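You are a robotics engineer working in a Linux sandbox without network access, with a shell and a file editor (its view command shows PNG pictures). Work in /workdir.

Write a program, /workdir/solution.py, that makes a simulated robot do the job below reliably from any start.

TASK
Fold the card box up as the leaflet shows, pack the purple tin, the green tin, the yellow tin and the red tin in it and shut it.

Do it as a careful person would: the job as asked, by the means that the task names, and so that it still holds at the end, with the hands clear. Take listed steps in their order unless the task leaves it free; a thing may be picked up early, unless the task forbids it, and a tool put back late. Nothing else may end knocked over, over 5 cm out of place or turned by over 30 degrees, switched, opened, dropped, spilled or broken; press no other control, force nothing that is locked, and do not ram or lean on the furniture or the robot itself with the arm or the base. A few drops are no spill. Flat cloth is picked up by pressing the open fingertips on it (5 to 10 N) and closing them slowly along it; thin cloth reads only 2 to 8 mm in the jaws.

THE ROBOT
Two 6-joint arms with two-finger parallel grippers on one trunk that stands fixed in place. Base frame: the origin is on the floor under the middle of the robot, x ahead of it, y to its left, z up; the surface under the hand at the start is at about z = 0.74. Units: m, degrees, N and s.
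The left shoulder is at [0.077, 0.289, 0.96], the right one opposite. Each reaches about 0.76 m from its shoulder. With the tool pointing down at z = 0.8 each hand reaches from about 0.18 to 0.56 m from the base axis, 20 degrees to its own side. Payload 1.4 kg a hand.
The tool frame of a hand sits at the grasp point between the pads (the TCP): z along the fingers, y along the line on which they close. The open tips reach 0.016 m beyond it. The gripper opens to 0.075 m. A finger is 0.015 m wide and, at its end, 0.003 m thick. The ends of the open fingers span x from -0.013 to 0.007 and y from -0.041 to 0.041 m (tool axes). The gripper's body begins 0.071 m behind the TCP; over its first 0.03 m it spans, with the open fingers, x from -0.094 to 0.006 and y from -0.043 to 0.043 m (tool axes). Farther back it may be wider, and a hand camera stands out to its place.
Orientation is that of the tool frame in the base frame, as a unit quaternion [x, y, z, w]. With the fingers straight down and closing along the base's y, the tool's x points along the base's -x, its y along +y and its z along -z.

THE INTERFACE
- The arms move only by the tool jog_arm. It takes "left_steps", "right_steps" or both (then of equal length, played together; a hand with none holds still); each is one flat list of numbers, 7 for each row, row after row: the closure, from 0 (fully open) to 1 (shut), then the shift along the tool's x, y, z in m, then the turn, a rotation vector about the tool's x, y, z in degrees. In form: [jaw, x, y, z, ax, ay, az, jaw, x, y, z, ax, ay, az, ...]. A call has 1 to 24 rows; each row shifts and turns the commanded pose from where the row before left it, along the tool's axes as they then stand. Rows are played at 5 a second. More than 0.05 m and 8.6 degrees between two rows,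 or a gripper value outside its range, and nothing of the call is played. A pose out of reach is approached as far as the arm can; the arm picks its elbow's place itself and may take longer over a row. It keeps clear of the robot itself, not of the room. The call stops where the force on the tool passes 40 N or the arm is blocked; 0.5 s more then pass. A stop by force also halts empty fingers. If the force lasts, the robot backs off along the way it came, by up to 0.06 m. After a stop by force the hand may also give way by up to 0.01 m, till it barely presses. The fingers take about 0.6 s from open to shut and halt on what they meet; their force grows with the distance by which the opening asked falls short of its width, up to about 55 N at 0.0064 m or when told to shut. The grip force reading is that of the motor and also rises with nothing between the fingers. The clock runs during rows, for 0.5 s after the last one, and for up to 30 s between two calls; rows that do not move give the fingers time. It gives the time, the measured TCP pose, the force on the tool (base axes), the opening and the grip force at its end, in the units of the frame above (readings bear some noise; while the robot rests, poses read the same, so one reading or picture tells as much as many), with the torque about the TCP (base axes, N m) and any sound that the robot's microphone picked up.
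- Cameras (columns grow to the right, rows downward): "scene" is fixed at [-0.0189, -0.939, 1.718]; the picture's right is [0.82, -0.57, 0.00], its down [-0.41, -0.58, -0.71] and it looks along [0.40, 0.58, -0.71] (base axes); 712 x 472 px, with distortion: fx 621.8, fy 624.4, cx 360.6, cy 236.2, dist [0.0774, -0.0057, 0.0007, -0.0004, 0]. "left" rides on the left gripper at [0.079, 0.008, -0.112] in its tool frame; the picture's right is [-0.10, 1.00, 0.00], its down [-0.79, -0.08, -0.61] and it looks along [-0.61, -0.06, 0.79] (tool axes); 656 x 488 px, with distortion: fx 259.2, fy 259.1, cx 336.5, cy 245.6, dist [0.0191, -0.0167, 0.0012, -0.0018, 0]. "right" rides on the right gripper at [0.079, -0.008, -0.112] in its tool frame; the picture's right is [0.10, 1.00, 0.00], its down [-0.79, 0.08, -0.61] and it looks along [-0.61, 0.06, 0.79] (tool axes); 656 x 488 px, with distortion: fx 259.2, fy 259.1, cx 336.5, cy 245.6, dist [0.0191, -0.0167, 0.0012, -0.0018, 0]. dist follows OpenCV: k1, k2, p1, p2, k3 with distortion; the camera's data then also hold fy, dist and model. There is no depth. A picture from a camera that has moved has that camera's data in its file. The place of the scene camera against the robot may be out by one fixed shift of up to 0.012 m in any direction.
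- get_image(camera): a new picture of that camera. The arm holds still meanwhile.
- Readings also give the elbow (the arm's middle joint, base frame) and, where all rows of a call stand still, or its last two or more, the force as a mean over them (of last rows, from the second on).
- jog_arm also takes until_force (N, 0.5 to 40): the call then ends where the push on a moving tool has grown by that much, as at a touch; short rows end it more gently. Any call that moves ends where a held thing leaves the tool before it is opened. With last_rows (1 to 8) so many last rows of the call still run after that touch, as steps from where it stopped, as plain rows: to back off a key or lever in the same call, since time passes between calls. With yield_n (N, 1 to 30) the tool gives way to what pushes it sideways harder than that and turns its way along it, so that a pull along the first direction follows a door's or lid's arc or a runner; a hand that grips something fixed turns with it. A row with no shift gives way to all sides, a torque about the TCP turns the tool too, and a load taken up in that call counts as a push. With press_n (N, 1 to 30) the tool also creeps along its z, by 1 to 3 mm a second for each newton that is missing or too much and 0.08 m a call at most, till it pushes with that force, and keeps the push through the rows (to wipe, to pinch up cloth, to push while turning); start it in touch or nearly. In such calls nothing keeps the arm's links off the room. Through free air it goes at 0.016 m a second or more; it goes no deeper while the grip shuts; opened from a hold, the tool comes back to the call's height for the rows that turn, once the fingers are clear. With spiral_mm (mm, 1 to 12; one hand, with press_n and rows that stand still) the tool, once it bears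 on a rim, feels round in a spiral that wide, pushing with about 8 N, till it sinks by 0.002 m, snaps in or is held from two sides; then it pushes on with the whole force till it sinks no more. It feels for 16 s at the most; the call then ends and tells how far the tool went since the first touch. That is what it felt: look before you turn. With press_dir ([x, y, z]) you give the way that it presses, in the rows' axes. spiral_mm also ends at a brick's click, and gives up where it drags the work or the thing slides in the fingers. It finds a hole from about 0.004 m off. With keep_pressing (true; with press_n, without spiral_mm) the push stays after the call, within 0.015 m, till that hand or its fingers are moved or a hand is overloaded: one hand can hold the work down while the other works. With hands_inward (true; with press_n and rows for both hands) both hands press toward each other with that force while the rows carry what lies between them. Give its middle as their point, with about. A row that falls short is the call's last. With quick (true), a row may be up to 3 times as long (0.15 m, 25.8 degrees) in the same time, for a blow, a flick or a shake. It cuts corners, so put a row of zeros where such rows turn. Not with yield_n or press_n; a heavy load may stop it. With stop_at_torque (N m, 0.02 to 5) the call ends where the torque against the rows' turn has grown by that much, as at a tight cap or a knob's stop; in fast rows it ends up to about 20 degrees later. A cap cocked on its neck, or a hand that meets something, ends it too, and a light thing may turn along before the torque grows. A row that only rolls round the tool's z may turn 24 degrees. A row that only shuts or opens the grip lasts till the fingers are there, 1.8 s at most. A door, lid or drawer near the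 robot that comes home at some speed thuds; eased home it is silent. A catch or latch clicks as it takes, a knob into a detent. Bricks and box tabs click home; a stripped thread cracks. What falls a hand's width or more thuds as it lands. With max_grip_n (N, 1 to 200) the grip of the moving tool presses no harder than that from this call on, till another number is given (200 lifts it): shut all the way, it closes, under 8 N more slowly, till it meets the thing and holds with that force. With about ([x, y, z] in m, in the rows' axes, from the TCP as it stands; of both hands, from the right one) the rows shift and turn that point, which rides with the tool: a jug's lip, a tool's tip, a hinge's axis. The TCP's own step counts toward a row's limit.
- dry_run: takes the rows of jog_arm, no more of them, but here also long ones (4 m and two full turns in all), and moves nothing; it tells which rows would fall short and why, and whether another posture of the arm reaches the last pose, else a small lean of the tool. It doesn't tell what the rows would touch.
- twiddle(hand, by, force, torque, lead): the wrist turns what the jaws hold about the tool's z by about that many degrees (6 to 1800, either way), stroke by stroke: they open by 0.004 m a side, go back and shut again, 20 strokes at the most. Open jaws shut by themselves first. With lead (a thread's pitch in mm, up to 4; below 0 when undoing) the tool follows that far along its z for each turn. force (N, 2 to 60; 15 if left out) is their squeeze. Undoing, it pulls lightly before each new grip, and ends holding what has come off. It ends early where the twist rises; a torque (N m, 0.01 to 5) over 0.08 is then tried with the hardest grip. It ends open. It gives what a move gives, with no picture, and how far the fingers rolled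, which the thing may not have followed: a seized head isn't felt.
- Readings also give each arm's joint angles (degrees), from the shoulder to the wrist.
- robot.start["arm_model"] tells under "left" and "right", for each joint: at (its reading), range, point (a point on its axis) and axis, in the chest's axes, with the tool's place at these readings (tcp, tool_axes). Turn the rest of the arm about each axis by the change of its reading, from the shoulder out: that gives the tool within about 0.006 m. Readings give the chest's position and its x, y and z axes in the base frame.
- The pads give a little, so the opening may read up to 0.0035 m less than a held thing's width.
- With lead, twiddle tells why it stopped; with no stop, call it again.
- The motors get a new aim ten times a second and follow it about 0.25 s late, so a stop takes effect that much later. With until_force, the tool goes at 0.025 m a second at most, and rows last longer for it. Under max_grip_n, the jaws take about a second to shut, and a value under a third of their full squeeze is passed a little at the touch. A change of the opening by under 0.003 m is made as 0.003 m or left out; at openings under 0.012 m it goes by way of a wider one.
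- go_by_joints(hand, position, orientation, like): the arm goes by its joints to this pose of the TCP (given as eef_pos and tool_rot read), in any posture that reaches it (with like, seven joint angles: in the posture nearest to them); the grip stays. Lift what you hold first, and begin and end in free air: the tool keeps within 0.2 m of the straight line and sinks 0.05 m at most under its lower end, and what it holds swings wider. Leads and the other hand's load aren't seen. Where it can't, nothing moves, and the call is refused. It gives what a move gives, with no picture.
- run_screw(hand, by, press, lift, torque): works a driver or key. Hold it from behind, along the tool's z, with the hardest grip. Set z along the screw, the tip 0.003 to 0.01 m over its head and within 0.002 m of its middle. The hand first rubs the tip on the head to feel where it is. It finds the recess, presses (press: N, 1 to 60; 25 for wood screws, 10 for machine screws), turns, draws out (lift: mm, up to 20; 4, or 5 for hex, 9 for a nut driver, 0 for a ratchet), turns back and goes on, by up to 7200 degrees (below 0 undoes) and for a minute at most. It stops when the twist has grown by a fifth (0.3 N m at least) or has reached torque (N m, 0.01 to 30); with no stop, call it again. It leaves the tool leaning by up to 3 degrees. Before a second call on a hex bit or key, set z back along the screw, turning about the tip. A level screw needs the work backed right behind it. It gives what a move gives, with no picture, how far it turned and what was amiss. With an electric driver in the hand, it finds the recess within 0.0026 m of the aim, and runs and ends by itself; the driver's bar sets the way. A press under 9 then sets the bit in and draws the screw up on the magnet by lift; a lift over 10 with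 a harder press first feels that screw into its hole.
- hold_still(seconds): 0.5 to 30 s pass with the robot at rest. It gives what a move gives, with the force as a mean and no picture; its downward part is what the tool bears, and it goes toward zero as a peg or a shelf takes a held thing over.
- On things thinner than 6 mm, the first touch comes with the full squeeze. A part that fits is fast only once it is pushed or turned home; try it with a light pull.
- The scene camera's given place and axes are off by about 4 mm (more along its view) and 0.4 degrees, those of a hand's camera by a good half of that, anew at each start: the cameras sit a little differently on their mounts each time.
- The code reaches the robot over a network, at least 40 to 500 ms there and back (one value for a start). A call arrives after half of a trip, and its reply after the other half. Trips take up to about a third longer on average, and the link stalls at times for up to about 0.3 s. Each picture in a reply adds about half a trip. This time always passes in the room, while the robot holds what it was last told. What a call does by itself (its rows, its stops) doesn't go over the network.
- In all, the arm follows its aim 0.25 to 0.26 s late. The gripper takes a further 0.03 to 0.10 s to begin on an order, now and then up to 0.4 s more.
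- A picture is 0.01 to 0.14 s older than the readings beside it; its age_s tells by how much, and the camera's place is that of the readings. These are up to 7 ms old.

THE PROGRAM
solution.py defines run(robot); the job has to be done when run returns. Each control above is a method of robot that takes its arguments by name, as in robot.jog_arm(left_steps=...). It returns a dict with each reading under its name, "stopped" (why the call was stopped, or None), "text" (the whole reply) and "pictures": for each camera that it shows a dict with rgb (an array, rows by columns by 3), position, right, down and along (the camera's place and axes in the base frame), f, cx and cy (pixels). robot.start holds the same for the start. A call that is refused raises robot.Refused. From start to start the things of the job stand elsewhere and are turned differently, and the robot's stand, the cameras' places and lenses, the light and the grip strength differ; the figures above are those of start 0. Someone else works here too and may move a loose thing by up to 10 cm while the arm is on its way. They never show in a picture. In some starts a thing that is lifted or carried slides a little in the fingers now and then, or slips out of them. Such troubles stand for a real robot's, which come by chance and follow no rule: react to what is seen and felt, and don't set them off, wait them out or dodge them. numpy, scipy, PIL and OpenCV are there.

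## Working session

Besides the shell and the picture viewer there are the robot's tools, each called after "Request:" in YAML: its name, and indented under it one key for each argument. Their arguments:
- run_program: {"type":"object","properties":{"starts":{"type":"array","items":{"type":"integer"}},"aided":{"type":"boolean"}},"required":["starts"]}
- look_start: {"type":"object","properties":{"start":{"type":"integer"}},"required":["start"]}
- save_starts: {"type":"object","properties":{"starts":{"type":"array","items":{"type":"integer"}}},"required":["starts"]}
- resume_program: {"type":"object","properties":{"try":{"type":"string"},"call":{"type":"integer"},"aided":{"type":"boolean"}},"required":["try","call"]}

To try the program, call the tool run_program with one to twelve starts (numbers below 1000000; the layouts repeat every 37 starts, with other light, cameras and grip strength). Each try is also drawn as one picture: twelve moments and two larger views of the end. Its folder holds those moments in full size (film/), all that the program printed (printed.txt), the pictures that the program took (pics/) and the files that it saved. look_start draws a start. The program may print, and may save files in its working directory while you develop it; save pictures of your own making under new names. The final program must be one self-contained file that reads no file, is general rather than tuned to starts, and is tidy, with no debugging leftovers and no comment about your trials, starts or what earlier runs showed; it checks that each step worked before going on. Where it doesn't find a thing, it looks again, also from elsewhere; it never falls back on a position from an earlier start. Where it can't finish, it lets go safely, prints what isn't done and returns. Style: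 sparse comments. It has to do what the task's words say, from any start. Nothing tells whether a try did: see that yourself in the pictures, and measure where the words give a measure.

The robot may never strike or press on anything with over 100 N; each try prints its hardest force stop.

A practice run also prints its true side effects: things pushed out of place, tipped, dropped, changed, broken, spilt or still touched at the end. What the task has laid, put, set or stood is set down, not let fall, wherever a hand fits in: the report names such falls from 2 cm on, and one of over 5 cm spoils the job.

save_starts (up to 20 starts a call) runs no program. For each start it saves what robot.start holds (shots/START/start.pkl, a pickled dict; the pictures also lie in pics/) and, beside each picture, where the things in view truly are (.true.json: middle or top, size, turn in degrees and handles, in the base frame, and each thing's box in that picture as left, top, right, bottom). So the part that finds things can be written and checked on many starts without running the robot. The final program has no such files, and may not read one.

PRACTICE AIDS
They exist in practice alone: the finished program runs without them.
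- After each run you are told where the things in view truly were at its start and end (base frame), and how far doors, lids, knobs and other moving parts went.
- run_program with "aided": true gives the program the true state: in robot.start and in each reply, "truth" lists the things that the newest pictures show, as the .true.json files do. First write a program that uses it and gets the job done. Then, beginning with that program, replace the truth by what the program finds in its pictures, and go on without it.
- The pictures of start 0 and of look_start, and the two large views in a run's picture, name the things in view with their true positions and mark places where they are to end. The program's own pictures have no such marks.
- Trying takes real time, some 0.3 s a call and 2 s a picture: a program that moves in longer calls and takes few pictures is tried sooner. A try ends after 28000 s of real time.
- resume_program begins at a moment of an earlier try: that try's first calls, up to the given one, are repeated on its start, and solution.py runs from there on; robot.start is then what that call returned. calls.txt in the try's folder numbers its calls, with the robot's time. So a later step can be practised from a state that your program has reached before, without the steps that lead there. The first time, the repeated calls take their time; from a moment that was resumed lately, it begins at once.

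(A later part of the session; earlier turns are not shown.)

```bash
cd /workdir; ls; wc -l src/*.py; cat tools/mk.sh
```

```text
__pycache__
pics
runs
shots
solution.py
src
start0
tmp
tools
  205 src/a_kin.py
   98 src/b_box.py
  254 src/c_see.py
  314 src/d_rig.py
  223 src/e_eyes.py
  460 src/f_acts.py
  170 src/g_job.py
  113 src/x_dev.py
 1837 total
#!/bin/bash
cd /workdir; cat src/[a-w]_*.py src/x_dev.py "$@" > solution.py; python3 -m py_compile solution.py
```

```bash
cd /workdir; cat src/a_kin.py src/b_box.py
```

```text
"""Folds the card box, packs the four tins and shuts the lid. Lengths are in mm, angles in degrees."""
import re
from collections import namedtuple
from contextlib import suppress
from functools import cached_property, partial

import cv2
import numpy as np
from scipy.optimize import least_squares
from scipy.sparse.csgraph import dijkstra
from scipy.spatial.distance import cdist
from scipy.spatial.transform import Rotation

HANDS = ('left', 'right')
OTHER = {'left': 'right', 'right': 'left'}
SIDE = {'left': 1, 'right': -1}
TABLE = 740.0


class Trouble(Exception):
    pass


class Unreachable(Trouble):
    pass


# Poses are 4 x 4 matrices; most of these functions also take stacks of them.

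def sin(a):
    return np.sin(np.radians(a))


def cos(a):
    return np.cos(np.radians(a))


def atan(y, x):
    return np.degrees(np.arctan2(y, x))


def shift(x=0.0, y=0.0, z=0.0):
    p = np.stack(np.broadcast_arrays(x, y, z), -1)
    T = np.tile(np.eye(4), p.shape[:-1] + (1, 1))
    T[..., :3, 3] = p
    return T


def turn(i, j, angle):
    T = np.tile(np.eye(4), np.shape(angle) + (1, 1))
    T[..., i, i] = T[..., j, j] = cos(angle)
    T[..., j, i], T[..., i, j] = sin(angle), -sin(angle)
    return T


def rx(angle):
    return turn(1, 2, angle)


def ry(angle):
    return turn(2, 0, angle)


def rz(angle):
    return turn(0, 1, angle)


inv, norm = np.linalg.inv, np.linalg.norm


def frame(R, p):
    T = shift(*p)
    T[:3, :3] = R
    return T


def twist(v):
    return frame(Rotation.from_rotvec(v[3:], degrees=True).as_matrix(), v[:3])


def untwist(T):
    return np.r_[T[:3, 3], Rotation.from_matrix(T[:3, :3]).as_rotvec(degrees=True)]


def apply(T, points):
    points = np.asarray(points, float)
    out = np.atleast_2d(points) @ np.swapaxes(T[..., :3, :3], -1, -2) + T[..., None, :3, 3]
    return out[..., 0, :] if points.ndim == 1 else out


def flatten(T):
    return shift(T[0, 3], T[1, 3], TABLE) @ rz(yaw_of(T))


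def grid(*axes):
    """All combinations of the values, one column for each axis."""
    return [a.reshape(-1, 1) for a in np.meshgrid(*axes, indexing='ij')]


def along(T, *vector):
    return (T[..., :3, :3] @ np.stack(np.broadcast_arrays(*vector), -1)[..., None].astype(float))[..., 0]


def placed(R, point):
    """Poses turned as R that have this point of the tool at R's origin."""
    return R @ shift(*np.moveaxis(-np.asarray(point, float), -1, 0))


def yaw_of(T):
    return atan(T[..., 1, 0], T[..., 0, 0])


DOWN = ry(180)


def ori(roll=0, tilt=0, toward=0):
    """Fingers down, rolled about the vertical, then the tips leaned by tilt toward a heading."""
    return rz(toward) @ ry(-tilt) @ rz(roll - toward) @ DOWN


# The arms. Joint angles are in the right arm's sense for both.

UPPER, FORE, FORE_BEND, WRIST = 264.0, np.hypot(245, 60), atan(60, 245), 74.0
TOOL = ry(90) @ shift(43.9, 0, 166.3)
LOWEST = np.array([-148, -88, 2, -88, -88, -118])
HIGHEST = np.array([148, 118, 175, 88, 88, 118])
STIFFNESS = np.array([5760.0, 6110, 4890, 244, 244, 192])
STICTION = np.array([0.08, 0.2, 0.1, 0.4, 0.42, 0.5])
FLEX = np.array([0.25, 0.38, 0.38, 0.18, 0.18, 0.05])
GAPE = 75.0
TIP = np.array([0, 0, 16.0])


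def shoulder(hand):
    return shift(60, 300 * SIDE[hand], 960)


def chain(hand, q):
    """The frame of each joint, and the tool's."""
    q = np.moveaxis(q, -1, 0)
    frames = [shoulder(hand) @ rz(q[0])]
    for link in (shift(20) @ ry(q[1]), shift(z=UPPER) @ ry(q[2]), shift(-60, 0, 245) @ ry(q[3] - 90),
                 shift(WRIST) @ rz(-q[4]), rx(q[5]), TOOL):
        frames.append(frames[-1] @ link)
    return frames


def fk(hand, q):
    return chain(hand, q)[-1]


def ik(hand, T):
    """Joint angles for a tool pose, and how far the wrist is within full stretch."""
    hub = inv(shoulder(hand)) @ T @ inv(TOOL)
    x, y, z = np.moveaxis(hub[..., :3, 3], -1, 0)
    yaw = atan(y, x)
    M = rz(-yaw) @ hub
    pitch = (atan(-M[..., 2, 0], M[..., 0, 0]) + 90) % 360 - 90
    swing = -np.degrees(np.arcsin(np.clip(M[..., 1, 0], -1, 1)))
    M = rz(swing) @ ry(-pitch) @ M
    r, z = np.hypot(x, y) - 20 - WRIST * cos(pitch), z + WRIST * sin(pitch)
    bend = np.degrees(np.arccos(np.clip((r * r + z * z - UPPER ** 2 - FORE ** 2) / (2 * UPPER * FORE), -1, 1)))
    lift, elbow = atan(r, z) - atan(FORE * sin(bend), UPPER + FORE * cos(bend)), bend + FORE_BEND
    q = np.stack([yaw, lift, elbow, pitch + 90 - lift - elbow, swing, atan(M[..., 2, 1], M[..., 1, 1])], -1)
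    return q, UPPER + FORE - np.hypot(r, z)


def compliance(hand, q, point):
    """How far each joint yields for each newton along x, y and z at a point of the tool."""
    frames = chain(hand, q)
    place = (frames[-1] @ shift(*np.moveaxis(point, -1, 0)))[..., :3, 3]
    levers = [sign * np.cross(F[..., :3, axis], place - F[..., :3, 3])
              for F, axis, sign in zip(frames, (2, 1, 1, 1, 2, 0), (1, 1, 1, 1, -1, 1))]
    return np.stack(levers, -2) / STIFFNESS[:, None]


def tool_pose(reply, hand):
    return frame(Rotation.from_quat(reply[hand + '_tool_rot']).as_matrix(), np.multiply(reply[hand + '_eef_pos'], 1000))


def camera_pose(picture):
    u, _, v = np.linalg.svd(np.array([picture['right'], picture['down'], picture['along']], float).T)
    return frame(u @ v, np.multiply(picture['position'], 1000))


# A hand as balls: x, y, z, radius, and with which finger (-1, 0, 1) the ball moves.
FINGER = [(14, 1.8, (5, -1, -6)), (8, 2.5, (4.5, -4, -12)), (0, 3.2, (4, -7, -18)), (-9, 4.5, (2.5, -12, -26)),
          (-20, 6, (1, -12, -24, -36)), (-33, 8.5, (-1.5, -18, -34, -50)), (-52, 12, (-5, -28, -51, -74))]
BALLS = np.array([(x, s * r, z, r, s) for z, r, xs in FINGER for x in xs for s in (-1, 1)]
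                 + [(x, y, -72 if y else -85, 14, 0) for x in (-7, -44, -81) for y in (-30, 0, 30)]
                 + [(-44, 0, z, 31, 0) for z in (-105, -135, -166)] + [(79, 0, -125, 22, 0), (35, 0, -115, 18, 0)])
RADII = np.r_[BALLS[:, 3], [42] * 3, [40] * 7]
FROM_TIP = np.r_[norm(BALLS[:, [0, 2]] - TIP[[0, 2]], axis=1), [200] * 10]
BULKY = RADII > 8
ON_FINGER = np.r_[BALLS[:, 4] != 0, [False] * 10]


def balls(hand, q, width):
    frames = chain(hand, q)
    tool = frames[-1]
    spread = (np.asarray(width)[..., None] / 2 * BALLS[:, 4])[..., None] * tool[..., None, :3, 1]
    wrist = apply(frames[3], [(WRIST, 0, 50), (35, 0, 50), (0, 0, 0)])
    fore = apply(frames[2], [(-60, 0, z) for z in (200, 150, 100, 50)] + [(0, 0, 0)])
    upper = apply(frames[1], [(0, 0, 200), (0, 0, 130)])
    return np.concatenate([apply(tool, BALLS[:, :3]) + spread, wrist, fore, upper], -2)


# The blank lying flat: origin under the middle of the base, y toward the front wall, card from z = 0 to 3.

Panel = namedtuple('Panel', 'parent hinge heading outline')
CARD, WALL, TIN_RADIUS, TIN_HEIGHT, LEAFLET_LEAN = 3.0, 86.5, 27.5, 20.0, 19.0


def mirrored(half):
    return half + [(-x, y) for x, y in reversed(half)]


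def blank():
    panels = {
        'base': Panel(None, (0, 0), 0, mirrored([(86.5, -86.5), (86.5, 86.5)])),
        'front': Panel('base', (0, 86.5), 90, mirrored([(88, 86.5), (88, 137.5)])),
        'top': Panel('front', (0, 137.5), 90, mirrored([(83, 137.5), (83, 144.4)])),
        'inner': Panel('top', (0, 144.4), 90, mirrored([(82, 144.4), (80.5, 194.5)])),
        'back': Panel('base', (0, -86.5), -90, mirrored([(88, -137.7), (88, -86.5)])),
        'lid': Panel('back', (0, -137.7), -90, mirrored([(81.7, -301), (81.7, -137.7)])),
        'tuck': Panel('lid', (0, -301), -90, mirrored([(65, -344.5), (76, -301)]))}
    ear = [(89.5, 83.2), (135.7, 83.2), (135.7, 124), (125.5, 143.4), (89.5, 143.4)]
    wing = [(81.7, -294.5), (124.3, -279.5), (124.3, -191), (120, -183), (113, -170), (104, -159), (93, -149), (81.7, -144)]
    for s, end in ((-1, 'near '), (1, 'far ')):
        heading = 90 - 90 * s
        for name, parent, hinge, out, outline in (
                ('side', 'base', (86.5, 0), heading, [(86.5, -83.5), (137.7, -83.5), (137.7, 83.5), (86.5, 83.5)]),
                ('front ear', end + 'side', (112.6, 83.2), 90, ear),
                ('back ear', end + 'side', (112.6, -83.2), -90, [(x, -y) for x, y in reversed(ear)]),
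                ('wing', 'lid', (81.7, -235), heading, wing)):
            panels[end + name] = Panel(parent, (s * hinge[0], hinge[1]), out, [(s * x, y) for x, y in outline[::s]])
    return panels


PANELS = blank()
CREASES = {name: shift(*p.hinge, CARD / 2) @ rz(p.heading) for name, p in PANELS.items()}
LENGTHS = {name: apply(inv(CREASES[name]), np.c_[p.outline, np.zeros(len(p.outline))])[:, 0].max() for name, p in PANELS.items()}
Solid = namedtuple('Solid', 'pose half rounding')


def family(*names):
    """These panels and all that hang on them."""
    children = [name for name, panel in PANELS.items() if panel.parent in names]
    return names + (family(*children) if children else ())


class Box:
    def __init__(self, pose, angles=None):
        self.pose = pose
        self.angles = {name: 0.0 for name in PANELS} | (angles or {})

    def but(self, angles):
        return Box(self.pose, self.angles | angles)

    def pick(self, index):
        """Of angles that differ between ways and along them, the indexed part."""
        return Box(self.pose, {name: np.atleast_2d(a)[index if len(np.atleast_2d(a)) > 1 else (slice(None),) + index[1:]] if np.ndim(a) else a
                               for name, a in self.angles.items()})

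    def panel(self, name):
        """Takes a panel's points from the flat blank to where they are now."""
        if name is None:
            return self.pose
        return self.crease(name) @ ry(-np.asarray(self.angles[name])) @ inv(CREASES[name])

    def crease(self, name):
        """On the crease: x outward in the plane of the panel it hangs on, z to the side that it folds to."""
        return self.panel(PANELS[name].parent) @ CREASES[name]

    def solids(self):
        out = {}
        for name, panel in PANELS.items():
            low, high = np.min(panel.outline, 0), np.max(panel.outline, 0)
            out[name] = Solid(self.panel(name) @ shift(*(low + high) / 2, CARD / 2), np.r_[high - low, CARD] / 2, 0)
        return out


def distance(solid, points):
    d = np.abs(apply(inv(solid.pose), points)) - solid.half
    across = np.hypot(np.maximum(d[..., 0], 0), np.maximum(d[..., 1], 0)) - solid.rounding
    return np.hypot(np.maximum(across, 0), np.maximum(d[..., 2], 0)) + np.minimum(np.maximum(across, d[..., 2]), 0)


def tin_solid(place):
    return Solid(shift(*place[:2], place[2] + TIN_HEIGHT / 2), np.array([0, 0, TIN_HEIGHT / 2]), TIN_RADIUS)


def leaflet_solid(foot):
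    return Solid(foot @ ry(LEAFLET_LEAN) @ shift(40, 0, 140), np.array([40, 230, 141]), 0)


def wall_solid(y):
    """Keeps the arm from what stands beyond the table's right end."""
    return Solid(shift(370, y - 200, 1000), np.array([600, 200, 500]), 0)


BOARD = Solid(shift(0, 0, 858), np.array([165, 480, 40]), 0)
FIXTURES = {'table': Solid(shift(400, 0, TABLE - 100), np.array([2000, 2000, 100]), 0), 'board': BOARD._replace(half=BOARD.half - [20, 0, 0])}
```

```bash
cd /workdir; cat src/c_see.py
```

```text
def within(outline, points):
    corners = np.array(outline, float)
    out = (np.roll(corners, -1, 0) - corners)[:, ::-1] * [1, -1]
    return (points[..., :2] @ out.T < (corners * out).sum(1)).all(-1)


def rims():
    """Points along each panel's outline, the way out of the panel at them, and whether the card is cut there or creased."""
    rows = []
    for index, (name, panel) in enumerate(PANELS.items()):
        corners = np.array(panel.outline, float)
        joined = [other.outline for key, other in PANELS.items() if other.parent == name or key == panel.parent]
        for a, b in zip(corners, np.roll(corners, -1, 0)):
            count, out = int(norm(b - a) / 8), (b - a)[::-1] * [1, -1] / norm(b - a)
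            for point in a + np.outer(np.arange(count) + 0.5, b - a) / max(count, 1):
                tab = name == 'inner' and out[1] > 0.9 and 31 < abs(point[0]) < 64
                rows.append((index, *point + [0, 2.8 * tab], CARD / 2, *out, 0, not any(within(other, point + 2 * out) for other in joined)))
    rows = np.array(rows)
    return rows[:, 0].astype(int), rows[:, 1:4], rows[:, 4:7], rows[:, 7] > 0


OWNER, RIM, OUTWARD, CUT = rims()
# Of each rim point, in the picture: the edge of the broad face, the way out, the cut's width, and what lies behind it.
Outline = namedtuple('Outline', 'pixels normals cut seen on_table')
Fit = namedtuple('Fit', 'box camera covariance seen matched')


def moved_by(names):
    return np.isin(list(PANELS), family(*names))[OWNER]


def unit(v):
    return v / (norm(v, axis=-1, keepdims=True) + 1e-9)


def panel_poses(box, camera):
    return inv(camera)[..., None, :, :] @ np.stack(np.broadcast_arrays(*map(box.panel, PANELS)), -3)


def rim_points(panels):
    """In the camera's frame: the rim points, the way out, and the normal of the inner face."""
    x, y, z, origin = np.moveaxis(panels[..., OWNER, :3, :], -1, 0)
    return origin + x * RIM[:, :1] + y * RIM[:, 1:2] + z * RIM[:, 2:], x * OUTWARD[:, :1] + y * OUTWARD[:, 1:2], z


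def first_hit(panels, ends):
    """How far along the ray to each rim point another panel comes, and which."""
    shares = []
    for index, (T, panel) in enumerate(zip(np.moveaxis(inv(panels), -3, 0), PANELS.values())):
        eye, rays = T[..., None, :3, 3], ends @ np.swapaxes(T[..., :3, :3], -1, -2)
        share = (CARD / 2 - eye[..., 2]) / (rays[..., 2] + 1e-9)
        inside = within(panel.outline, eye + share[..., None] * rays)
        shares.append(np.where(inside & (share > 0) & (OWNER != index), share, np.inf))
    return np.min(shares, 0), np.argmin(shares, 0)


class View:
    """What a camera sees from a pose, past the balls that stand for the arms."""

    def __init__(self, lens, pose, centres, top=None):
        self.lens, self.pose, self.top = lens, pose, top
        rows, columns = lens['rgb'].shape[:2]
        u, v = np.meshgrid((np.arange(2, columns, 4) - lens['cx']) / lens['f'], (np.arange(2, rows, 4) - lens['cy']) / lens['f'])
        centres = apply(inv(pose), centres)
        ratio = np.resize(RADII + np.where(abs(RADII - 13) < 2, 10, 3.5), len(centres)) / norm(centres, axis=1)
        hidden = unit(np.dstack([u, v, np.ones_like(u)])) @ unit(centres[ratio < 0.9]).T > np.sqrt(1 - ratio[ratio < 0.9] ** 2)
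        self.free = np.where(cv2.resize(hidden.any(-1).astype(np.uint8), (columns, rows)), np.nan, 1).astype(np.float32)

    @cached_property
    def logs(self):
        return np.log(cv2.GaussianBlur(self.lens['rgb'].astype(np.float32), (0, 0), 0.7) + 8) * self.free[..., None]

    @cached_property
    def warmth(self):
        """Tells card from table in any light."""
        return self.logs[..., 0] - self.logs[..., 2]

    @cached_property
    def light(self):
        return self.logs.mean(-1)

    def project(self, points):
        x, y = np.moveaxis(points[..., :2] / np.maximum(points[..., 2:], 1), -1, 0)
        k1, k2, p1, p2, k3 = self.lens['dist']
        r2 = np.minimum(x * x + y * y, 3.0)
        gain = 1 + r2 * (k1 + r2 * (k2 + r2 * k3))
        u, v = x * gain + 2 * p1 * x * y + p2 * (r2 + 2 * x * x), y * gain + p1 * (r2 + 2 * y * y) + 2 * p2 * x * y
        return np.stack([self.lens['f'] * u + self.lens['cx'], self.lens['fy'] * v + self.lens['cy']], -1)

    def outline(self, box, camera):
        panels = panel_poses(box, camera)
        points, out, up = rim_points(panels)
        inner = (points * up).sum(-1) < 0
        near = np.where(inner[..., None], up, -up) * CARD / 2
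        pixels = self.project(points + near)
        normals = unit(self.project(points + near + np.cross(up, out)) - pixels)[..., ::-1] * [1, -1]
        normals *= np.sign(((self.project(points + near + out) - pixels) * normals).sum(-1, keepdims=True))
        cut = np.maximum(((self.project(points - near) - pixels) * normals).sum(-1), 0)
        depth = norm(points, axis=-1)
        covered = first_hit(panels, points + near - out)[0] < 1
        share, behind = first_hit(panels, points + 3 * out)
        alike = abs((np.take_along_axis(panels[..., :3, 2], behind[..., None], -2) * up).sum(-1)) > 0.9
        merged = ((share - 1) * depth < 6) & (alike | inner | ((share - 1) * depth < -6))
        seen = ~covered & ~merged & (points[..., 2] > 40) & np.isfinite(read(self.free, pixels))
        on_table = np.isinf(share)
        if self.top is not None:
            rays = (points + 5 * out) @ camera[:3, :3].T
            spots = camera[:2, 3] + rays[..., :2] * (TABLE - camera[2, 3]) / np.minimum(rays[..., 2:], -1e-3)
            on_table &= ((spots > self.top[0]) & (spots < self.top[1])).all(-1)
        return Outline(pixels, normals, cut, seen, on_table)

    def strength(self, outline, offsets):
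        """How much the picture looks like the card's edge, at these offsets across the outline. Not a number where hidden."""
        pixels, normals, cut, _, on_table = (part[outline.seen] for part in outline)
        along_edge = normals[:, None, None, ::-1] * [1, -1] * np.array([-4.5, -1.5, 1.5, 4.5])[:, None]

        def band(image, *distances, gather=np.mean):
            spots = [pixels[:, None] + normals[:, None] * (offsets + np.reshape(d, (-1, 1)))[..., None] for d in distances]
            return np.mean([gather(read(image, spot[:, :, None] + along_edge), -1) for spot in spots], 0)

        def step(at):
            change = abs(band(self.light, at - 1.5, at - 0.5) - band(self.light, at + 0.5, at + 1.5))
            return change ** 2 / (change ** 2 + 0.12 ** 2) * 0.8 + 0.2 * np.tanh(2 * change)

        inside, outside = band(self.warmth, -3, -1), band(self.warmth, cut + 1, cut + 3)
        beside = np.minimum(band(self.light, -2), band(self.light, cut + 2) + 0.3 * on_table[:, None])
        dark = np.clip((beside - band(self.light, 0.35 * cut, 0.65 * cut, gather=np.min) - 0.04) / 0.35, -0.3, 1.2)
        share = np.clip(cut * np.broadcast_to(CUT, outline.seen.shape)[outline.seen] / 2 - 0.4, 0, 0.75)[:, None]
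        shade = (1 - share) * (step(0) + step(cut)) / 2 + share * dark
        return np.where(on_table[:, None], 0.4 * shade + 0.6 * np.clip((inside - outside) / 0.55, -0.5, 1), 0.8 * shade)


def read(image, pixels):
    flat = np.resize(pixels.astype(np.float32), (pixels.size // 2048 + 1, 1024, 2))
    values = cv2.remap(image, flat, None, cv2.INTER_LINEAR, borderValue=(np.nan,) * 4)
    return values.reshape(-1, *image.shape[2:])[:pixels.size // 2].reshape(pixels.shape[:-1] + image.shape[2:])


def varied(box, camera, names, z):
    """The box and the camera with changes: of the camera's pose, of the box's place, of the named angles."""
    turned = Rotation.from_rotvec(z[..., 3:6], degrees=True).as_matrix()
    error = shift(*z.T[:3])
    error[..., :3, :3] = turned
    pose = box.pose @ shift(z[..., 6], z[..., 7]) @ rz(z[..., 8])
    return Box(pose, box.angles | {name: box.angles[name] + z[..., 9 + i] for i, name in enumerate(names)}), camera @ error


def slopes(view, box, camera, names, z, outline):
    """How far each point of the outline moves across it with each change."""
    points = rim_points(panel_poses(*varied(box, camera, names, z + 0.01 * np.eye(len(z) + 1, len(z)))))[0]
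    pixels = view.project(points[:, outline.seen])
    return ((pixels[:-1] - pixels[-1]) * outline.normals[outline.seen]).sum(-1).T / 0.01


def sound(fit, least, points=slice(None), share=0.5):
    return fit is not None and fit.matched[points].sum() >= max(least, share * fit.seen[points].sum())


def fit_box(view, box, spreads, doubts, without=()):
    """Draws the model's outline to the edges in the picture. Spreads are those of the camera's pose and the box's place."""
    names = list(doubts)
    spread = np.r_[spreads, list(doubts.values())] + 1e-3
    z, used = np.zeros(len(spread)), ~moved_by(without)
    for scale in (1, 0.6, 0.35, 0.2, 0.1, 0.04, 0, 0):
        outline = view.outline(*varied(box, view.pose, names, z))
        outline = outline._replace(seen=outline.seen & used)
        if outline.seen.sum() < 12:
            return None
        J = slopes(view, box, view.pose, names, z, outline)
        doubt = np.minimum(np.hypot(scale * norm(J * spread, axis=1), 1.2), 20)
        offsets = np.linspace(-2, 2, 33) * doubt[:, None]
        strength = view.strength(outline, offsets)
        hidden = np.isnan(strength[:, 16])
        best = np.argmax(np.nan_to_num(strength) * np.exp(-(offsets / doubt[:, None]) ** 2 / 8), 1)[:, None]
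        found, strength = (np.take_along_axis(a, best, 1)[:, 0] for a in (offsets, np.nan_to_num(strength)))
        change = np.zeros(len(z))
        for _ in range(4):
            miss = (found - J @ change) / doubt
            weight = np.clip(strength - 0.15, 0, 1) / (1 + miss ** 2) ** 2 / doubt ** 2 * ~hidden
            H = J.T @ (J * weight[:, None]) + np.diag(spread ** -2)
            change = np.linalg.solve(H, J.T @ (weight * found) - z / spread ** 2)
        z += change
    covariance = inv(H)
    seen, matched = np.zeros((2, len(RIM)), bool)
    seen[outline.seen], matched[outline.seen] = ~hidden, (strength > 0.3) & (abs(miss) < 1.2)
    return Fit(*varied(box, view.pose, names, z), covariance, seen, matched)


def scan(view, box, camera, angles, without):
    """Of rows of angles for some creases, those that the picture bears out best."""
    outline = view.outline(box.but(angles), camera)
    outline = outline._replace(seen=outline.seen & ~moved_by(without))
    strength = view.strength(outline, np.array([[-1.2, 0, 1.2]])).max(1)
    evidence = np.zeros(outline.seen.shape)
    evidence[outline.seen] = np.nan_to_num(strength - np.where(outline.on_table[outline.seen], 0.35, 0.22))
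    best = np.argmax(evidence @ np.where(CUT, 1, 0.3))
    return {name: row[best] for name, row in angles.items()}


# A shape to look for: points on its outline, the way out at them, and a tone that is higher inside than outside.
Shape = namedtuple('Shape', 'points outward tone')
# Each tin's hue, how far it may be off, and the least saturation.
HUES = {'purple': (46, 38, 0.12), 'green': (237, 32, 0.12), 'yellow': (283, 19, 0.35), 'red': (351, 24, 0.25)}


def straight(a, b, outward, count):
    return np.linspace(a, b, count), np.tile(outward, (count, 1))


def box_shape(box, view):
    points, outward, _ = rim_points(panel_poses(box, box.pose))
    panels, V = panel_poses(box, view.pose), inv(view.pose) @ box.pose
    on_rim = np.isinf(first_hit(panels, apply(V, points + 4 * outward))[0]) & (first_hit(panels, apply(V, points - outward))[0] > 1)
    return Shape(points[on_rim][::2], outward[on_rim][::2], lambda logs: (logs[..., 0] - logs[..., 2]) / 0.45)


def leaflet_shape():
    edges = [straight([0, -205, 0], [0, 205, 0], [0, 0, -1], 40)] + [straight([0, 210 * s, 10], [0, 210 * s, 120], [0, s, 0], 12) for s in (-1, 1)]
    return Shape(*(apply(ry(LEAFLET_LEAN), np.vstack(part)) for part in zip(*edges)), lambda logs: logs.mean(-1) / 0.5)


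def edge_shape(half):
    return Shape(*straight([0, -half, 0], [0, half, 0], [1, 0, 0], 40), lambda logs: (logs[..., 2] - logs[..., 0]) / 0.6)


def tin_shape(colour):
    def tone(logs):
        hue, leeway, least = HUES[colour]
        red, blue = logs[..., 0] - logs[..., 1] - 0.04, logs[..., 2] - logs[..., 1] + 0.07
        off = abs((atan(blue, red) - hue + 180) % 360 - 180)
        likeness = np.clip(np.minimum((leeway - off) / 7, (np.hypot(red, blue) - least) / 0.15), 0, 1)
        return cv2.morphologyEx(np.nan_to_num(likeness), cv2.MORPH_CLOSE, np.ones((5, 5), np.uint8)) + 0 * likeness

    around = np.arange(0, 360, 15)
    outward = np.c_[cos(around), sin(around), 0 * around]
    return Shape(TIN_RADIUS * outward + [0, 0, TIN_HEIGHT - 3], outward, tone)


def locate(views, shape, guess, spans, steps=(10, 3)):
    """Searches so far along x and y and in turn from a guess, in ever finer steps. Gives the best pose and its score."""
    tones = [shape.tone(view.logs) for view in views]
    for step in steps:
        sizes = np.array([step, step, step / 3])
        x, y, turned = (a[:, 0] for a in grid(*(np.arange(-n, n + 1) * size for n, size in zip(np.ceil(spans / sizes), sizes))))
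        poses, scores = shift(x, y) @ guess @ rz(turned), []
        for view, tone in zip(views, tones):
            parts = np.array_split(inv(view.pose) @ poses, 1 + len(poses) * len(shape.points) // 100000)
            pairs = ([read(tone, view.project(apply(part, shape.points + d * shape.outward))) for d in (-step, step)] for part in parts)
            scores.append(np.concatenate([np.nansum(np.clip(a - b, -0.3, 1) - 0.3, 1) for a, b in pairs]))
        scores = norm(np.maximum(scores, 0), axis=0) + 0.01 * np.sum(scores, 0)
        guess, spans = poses[np.argmax(scores)], np.minimum(spans, 1.5 * sizes)
    return guess, scores.max() / len(shape.points)
```

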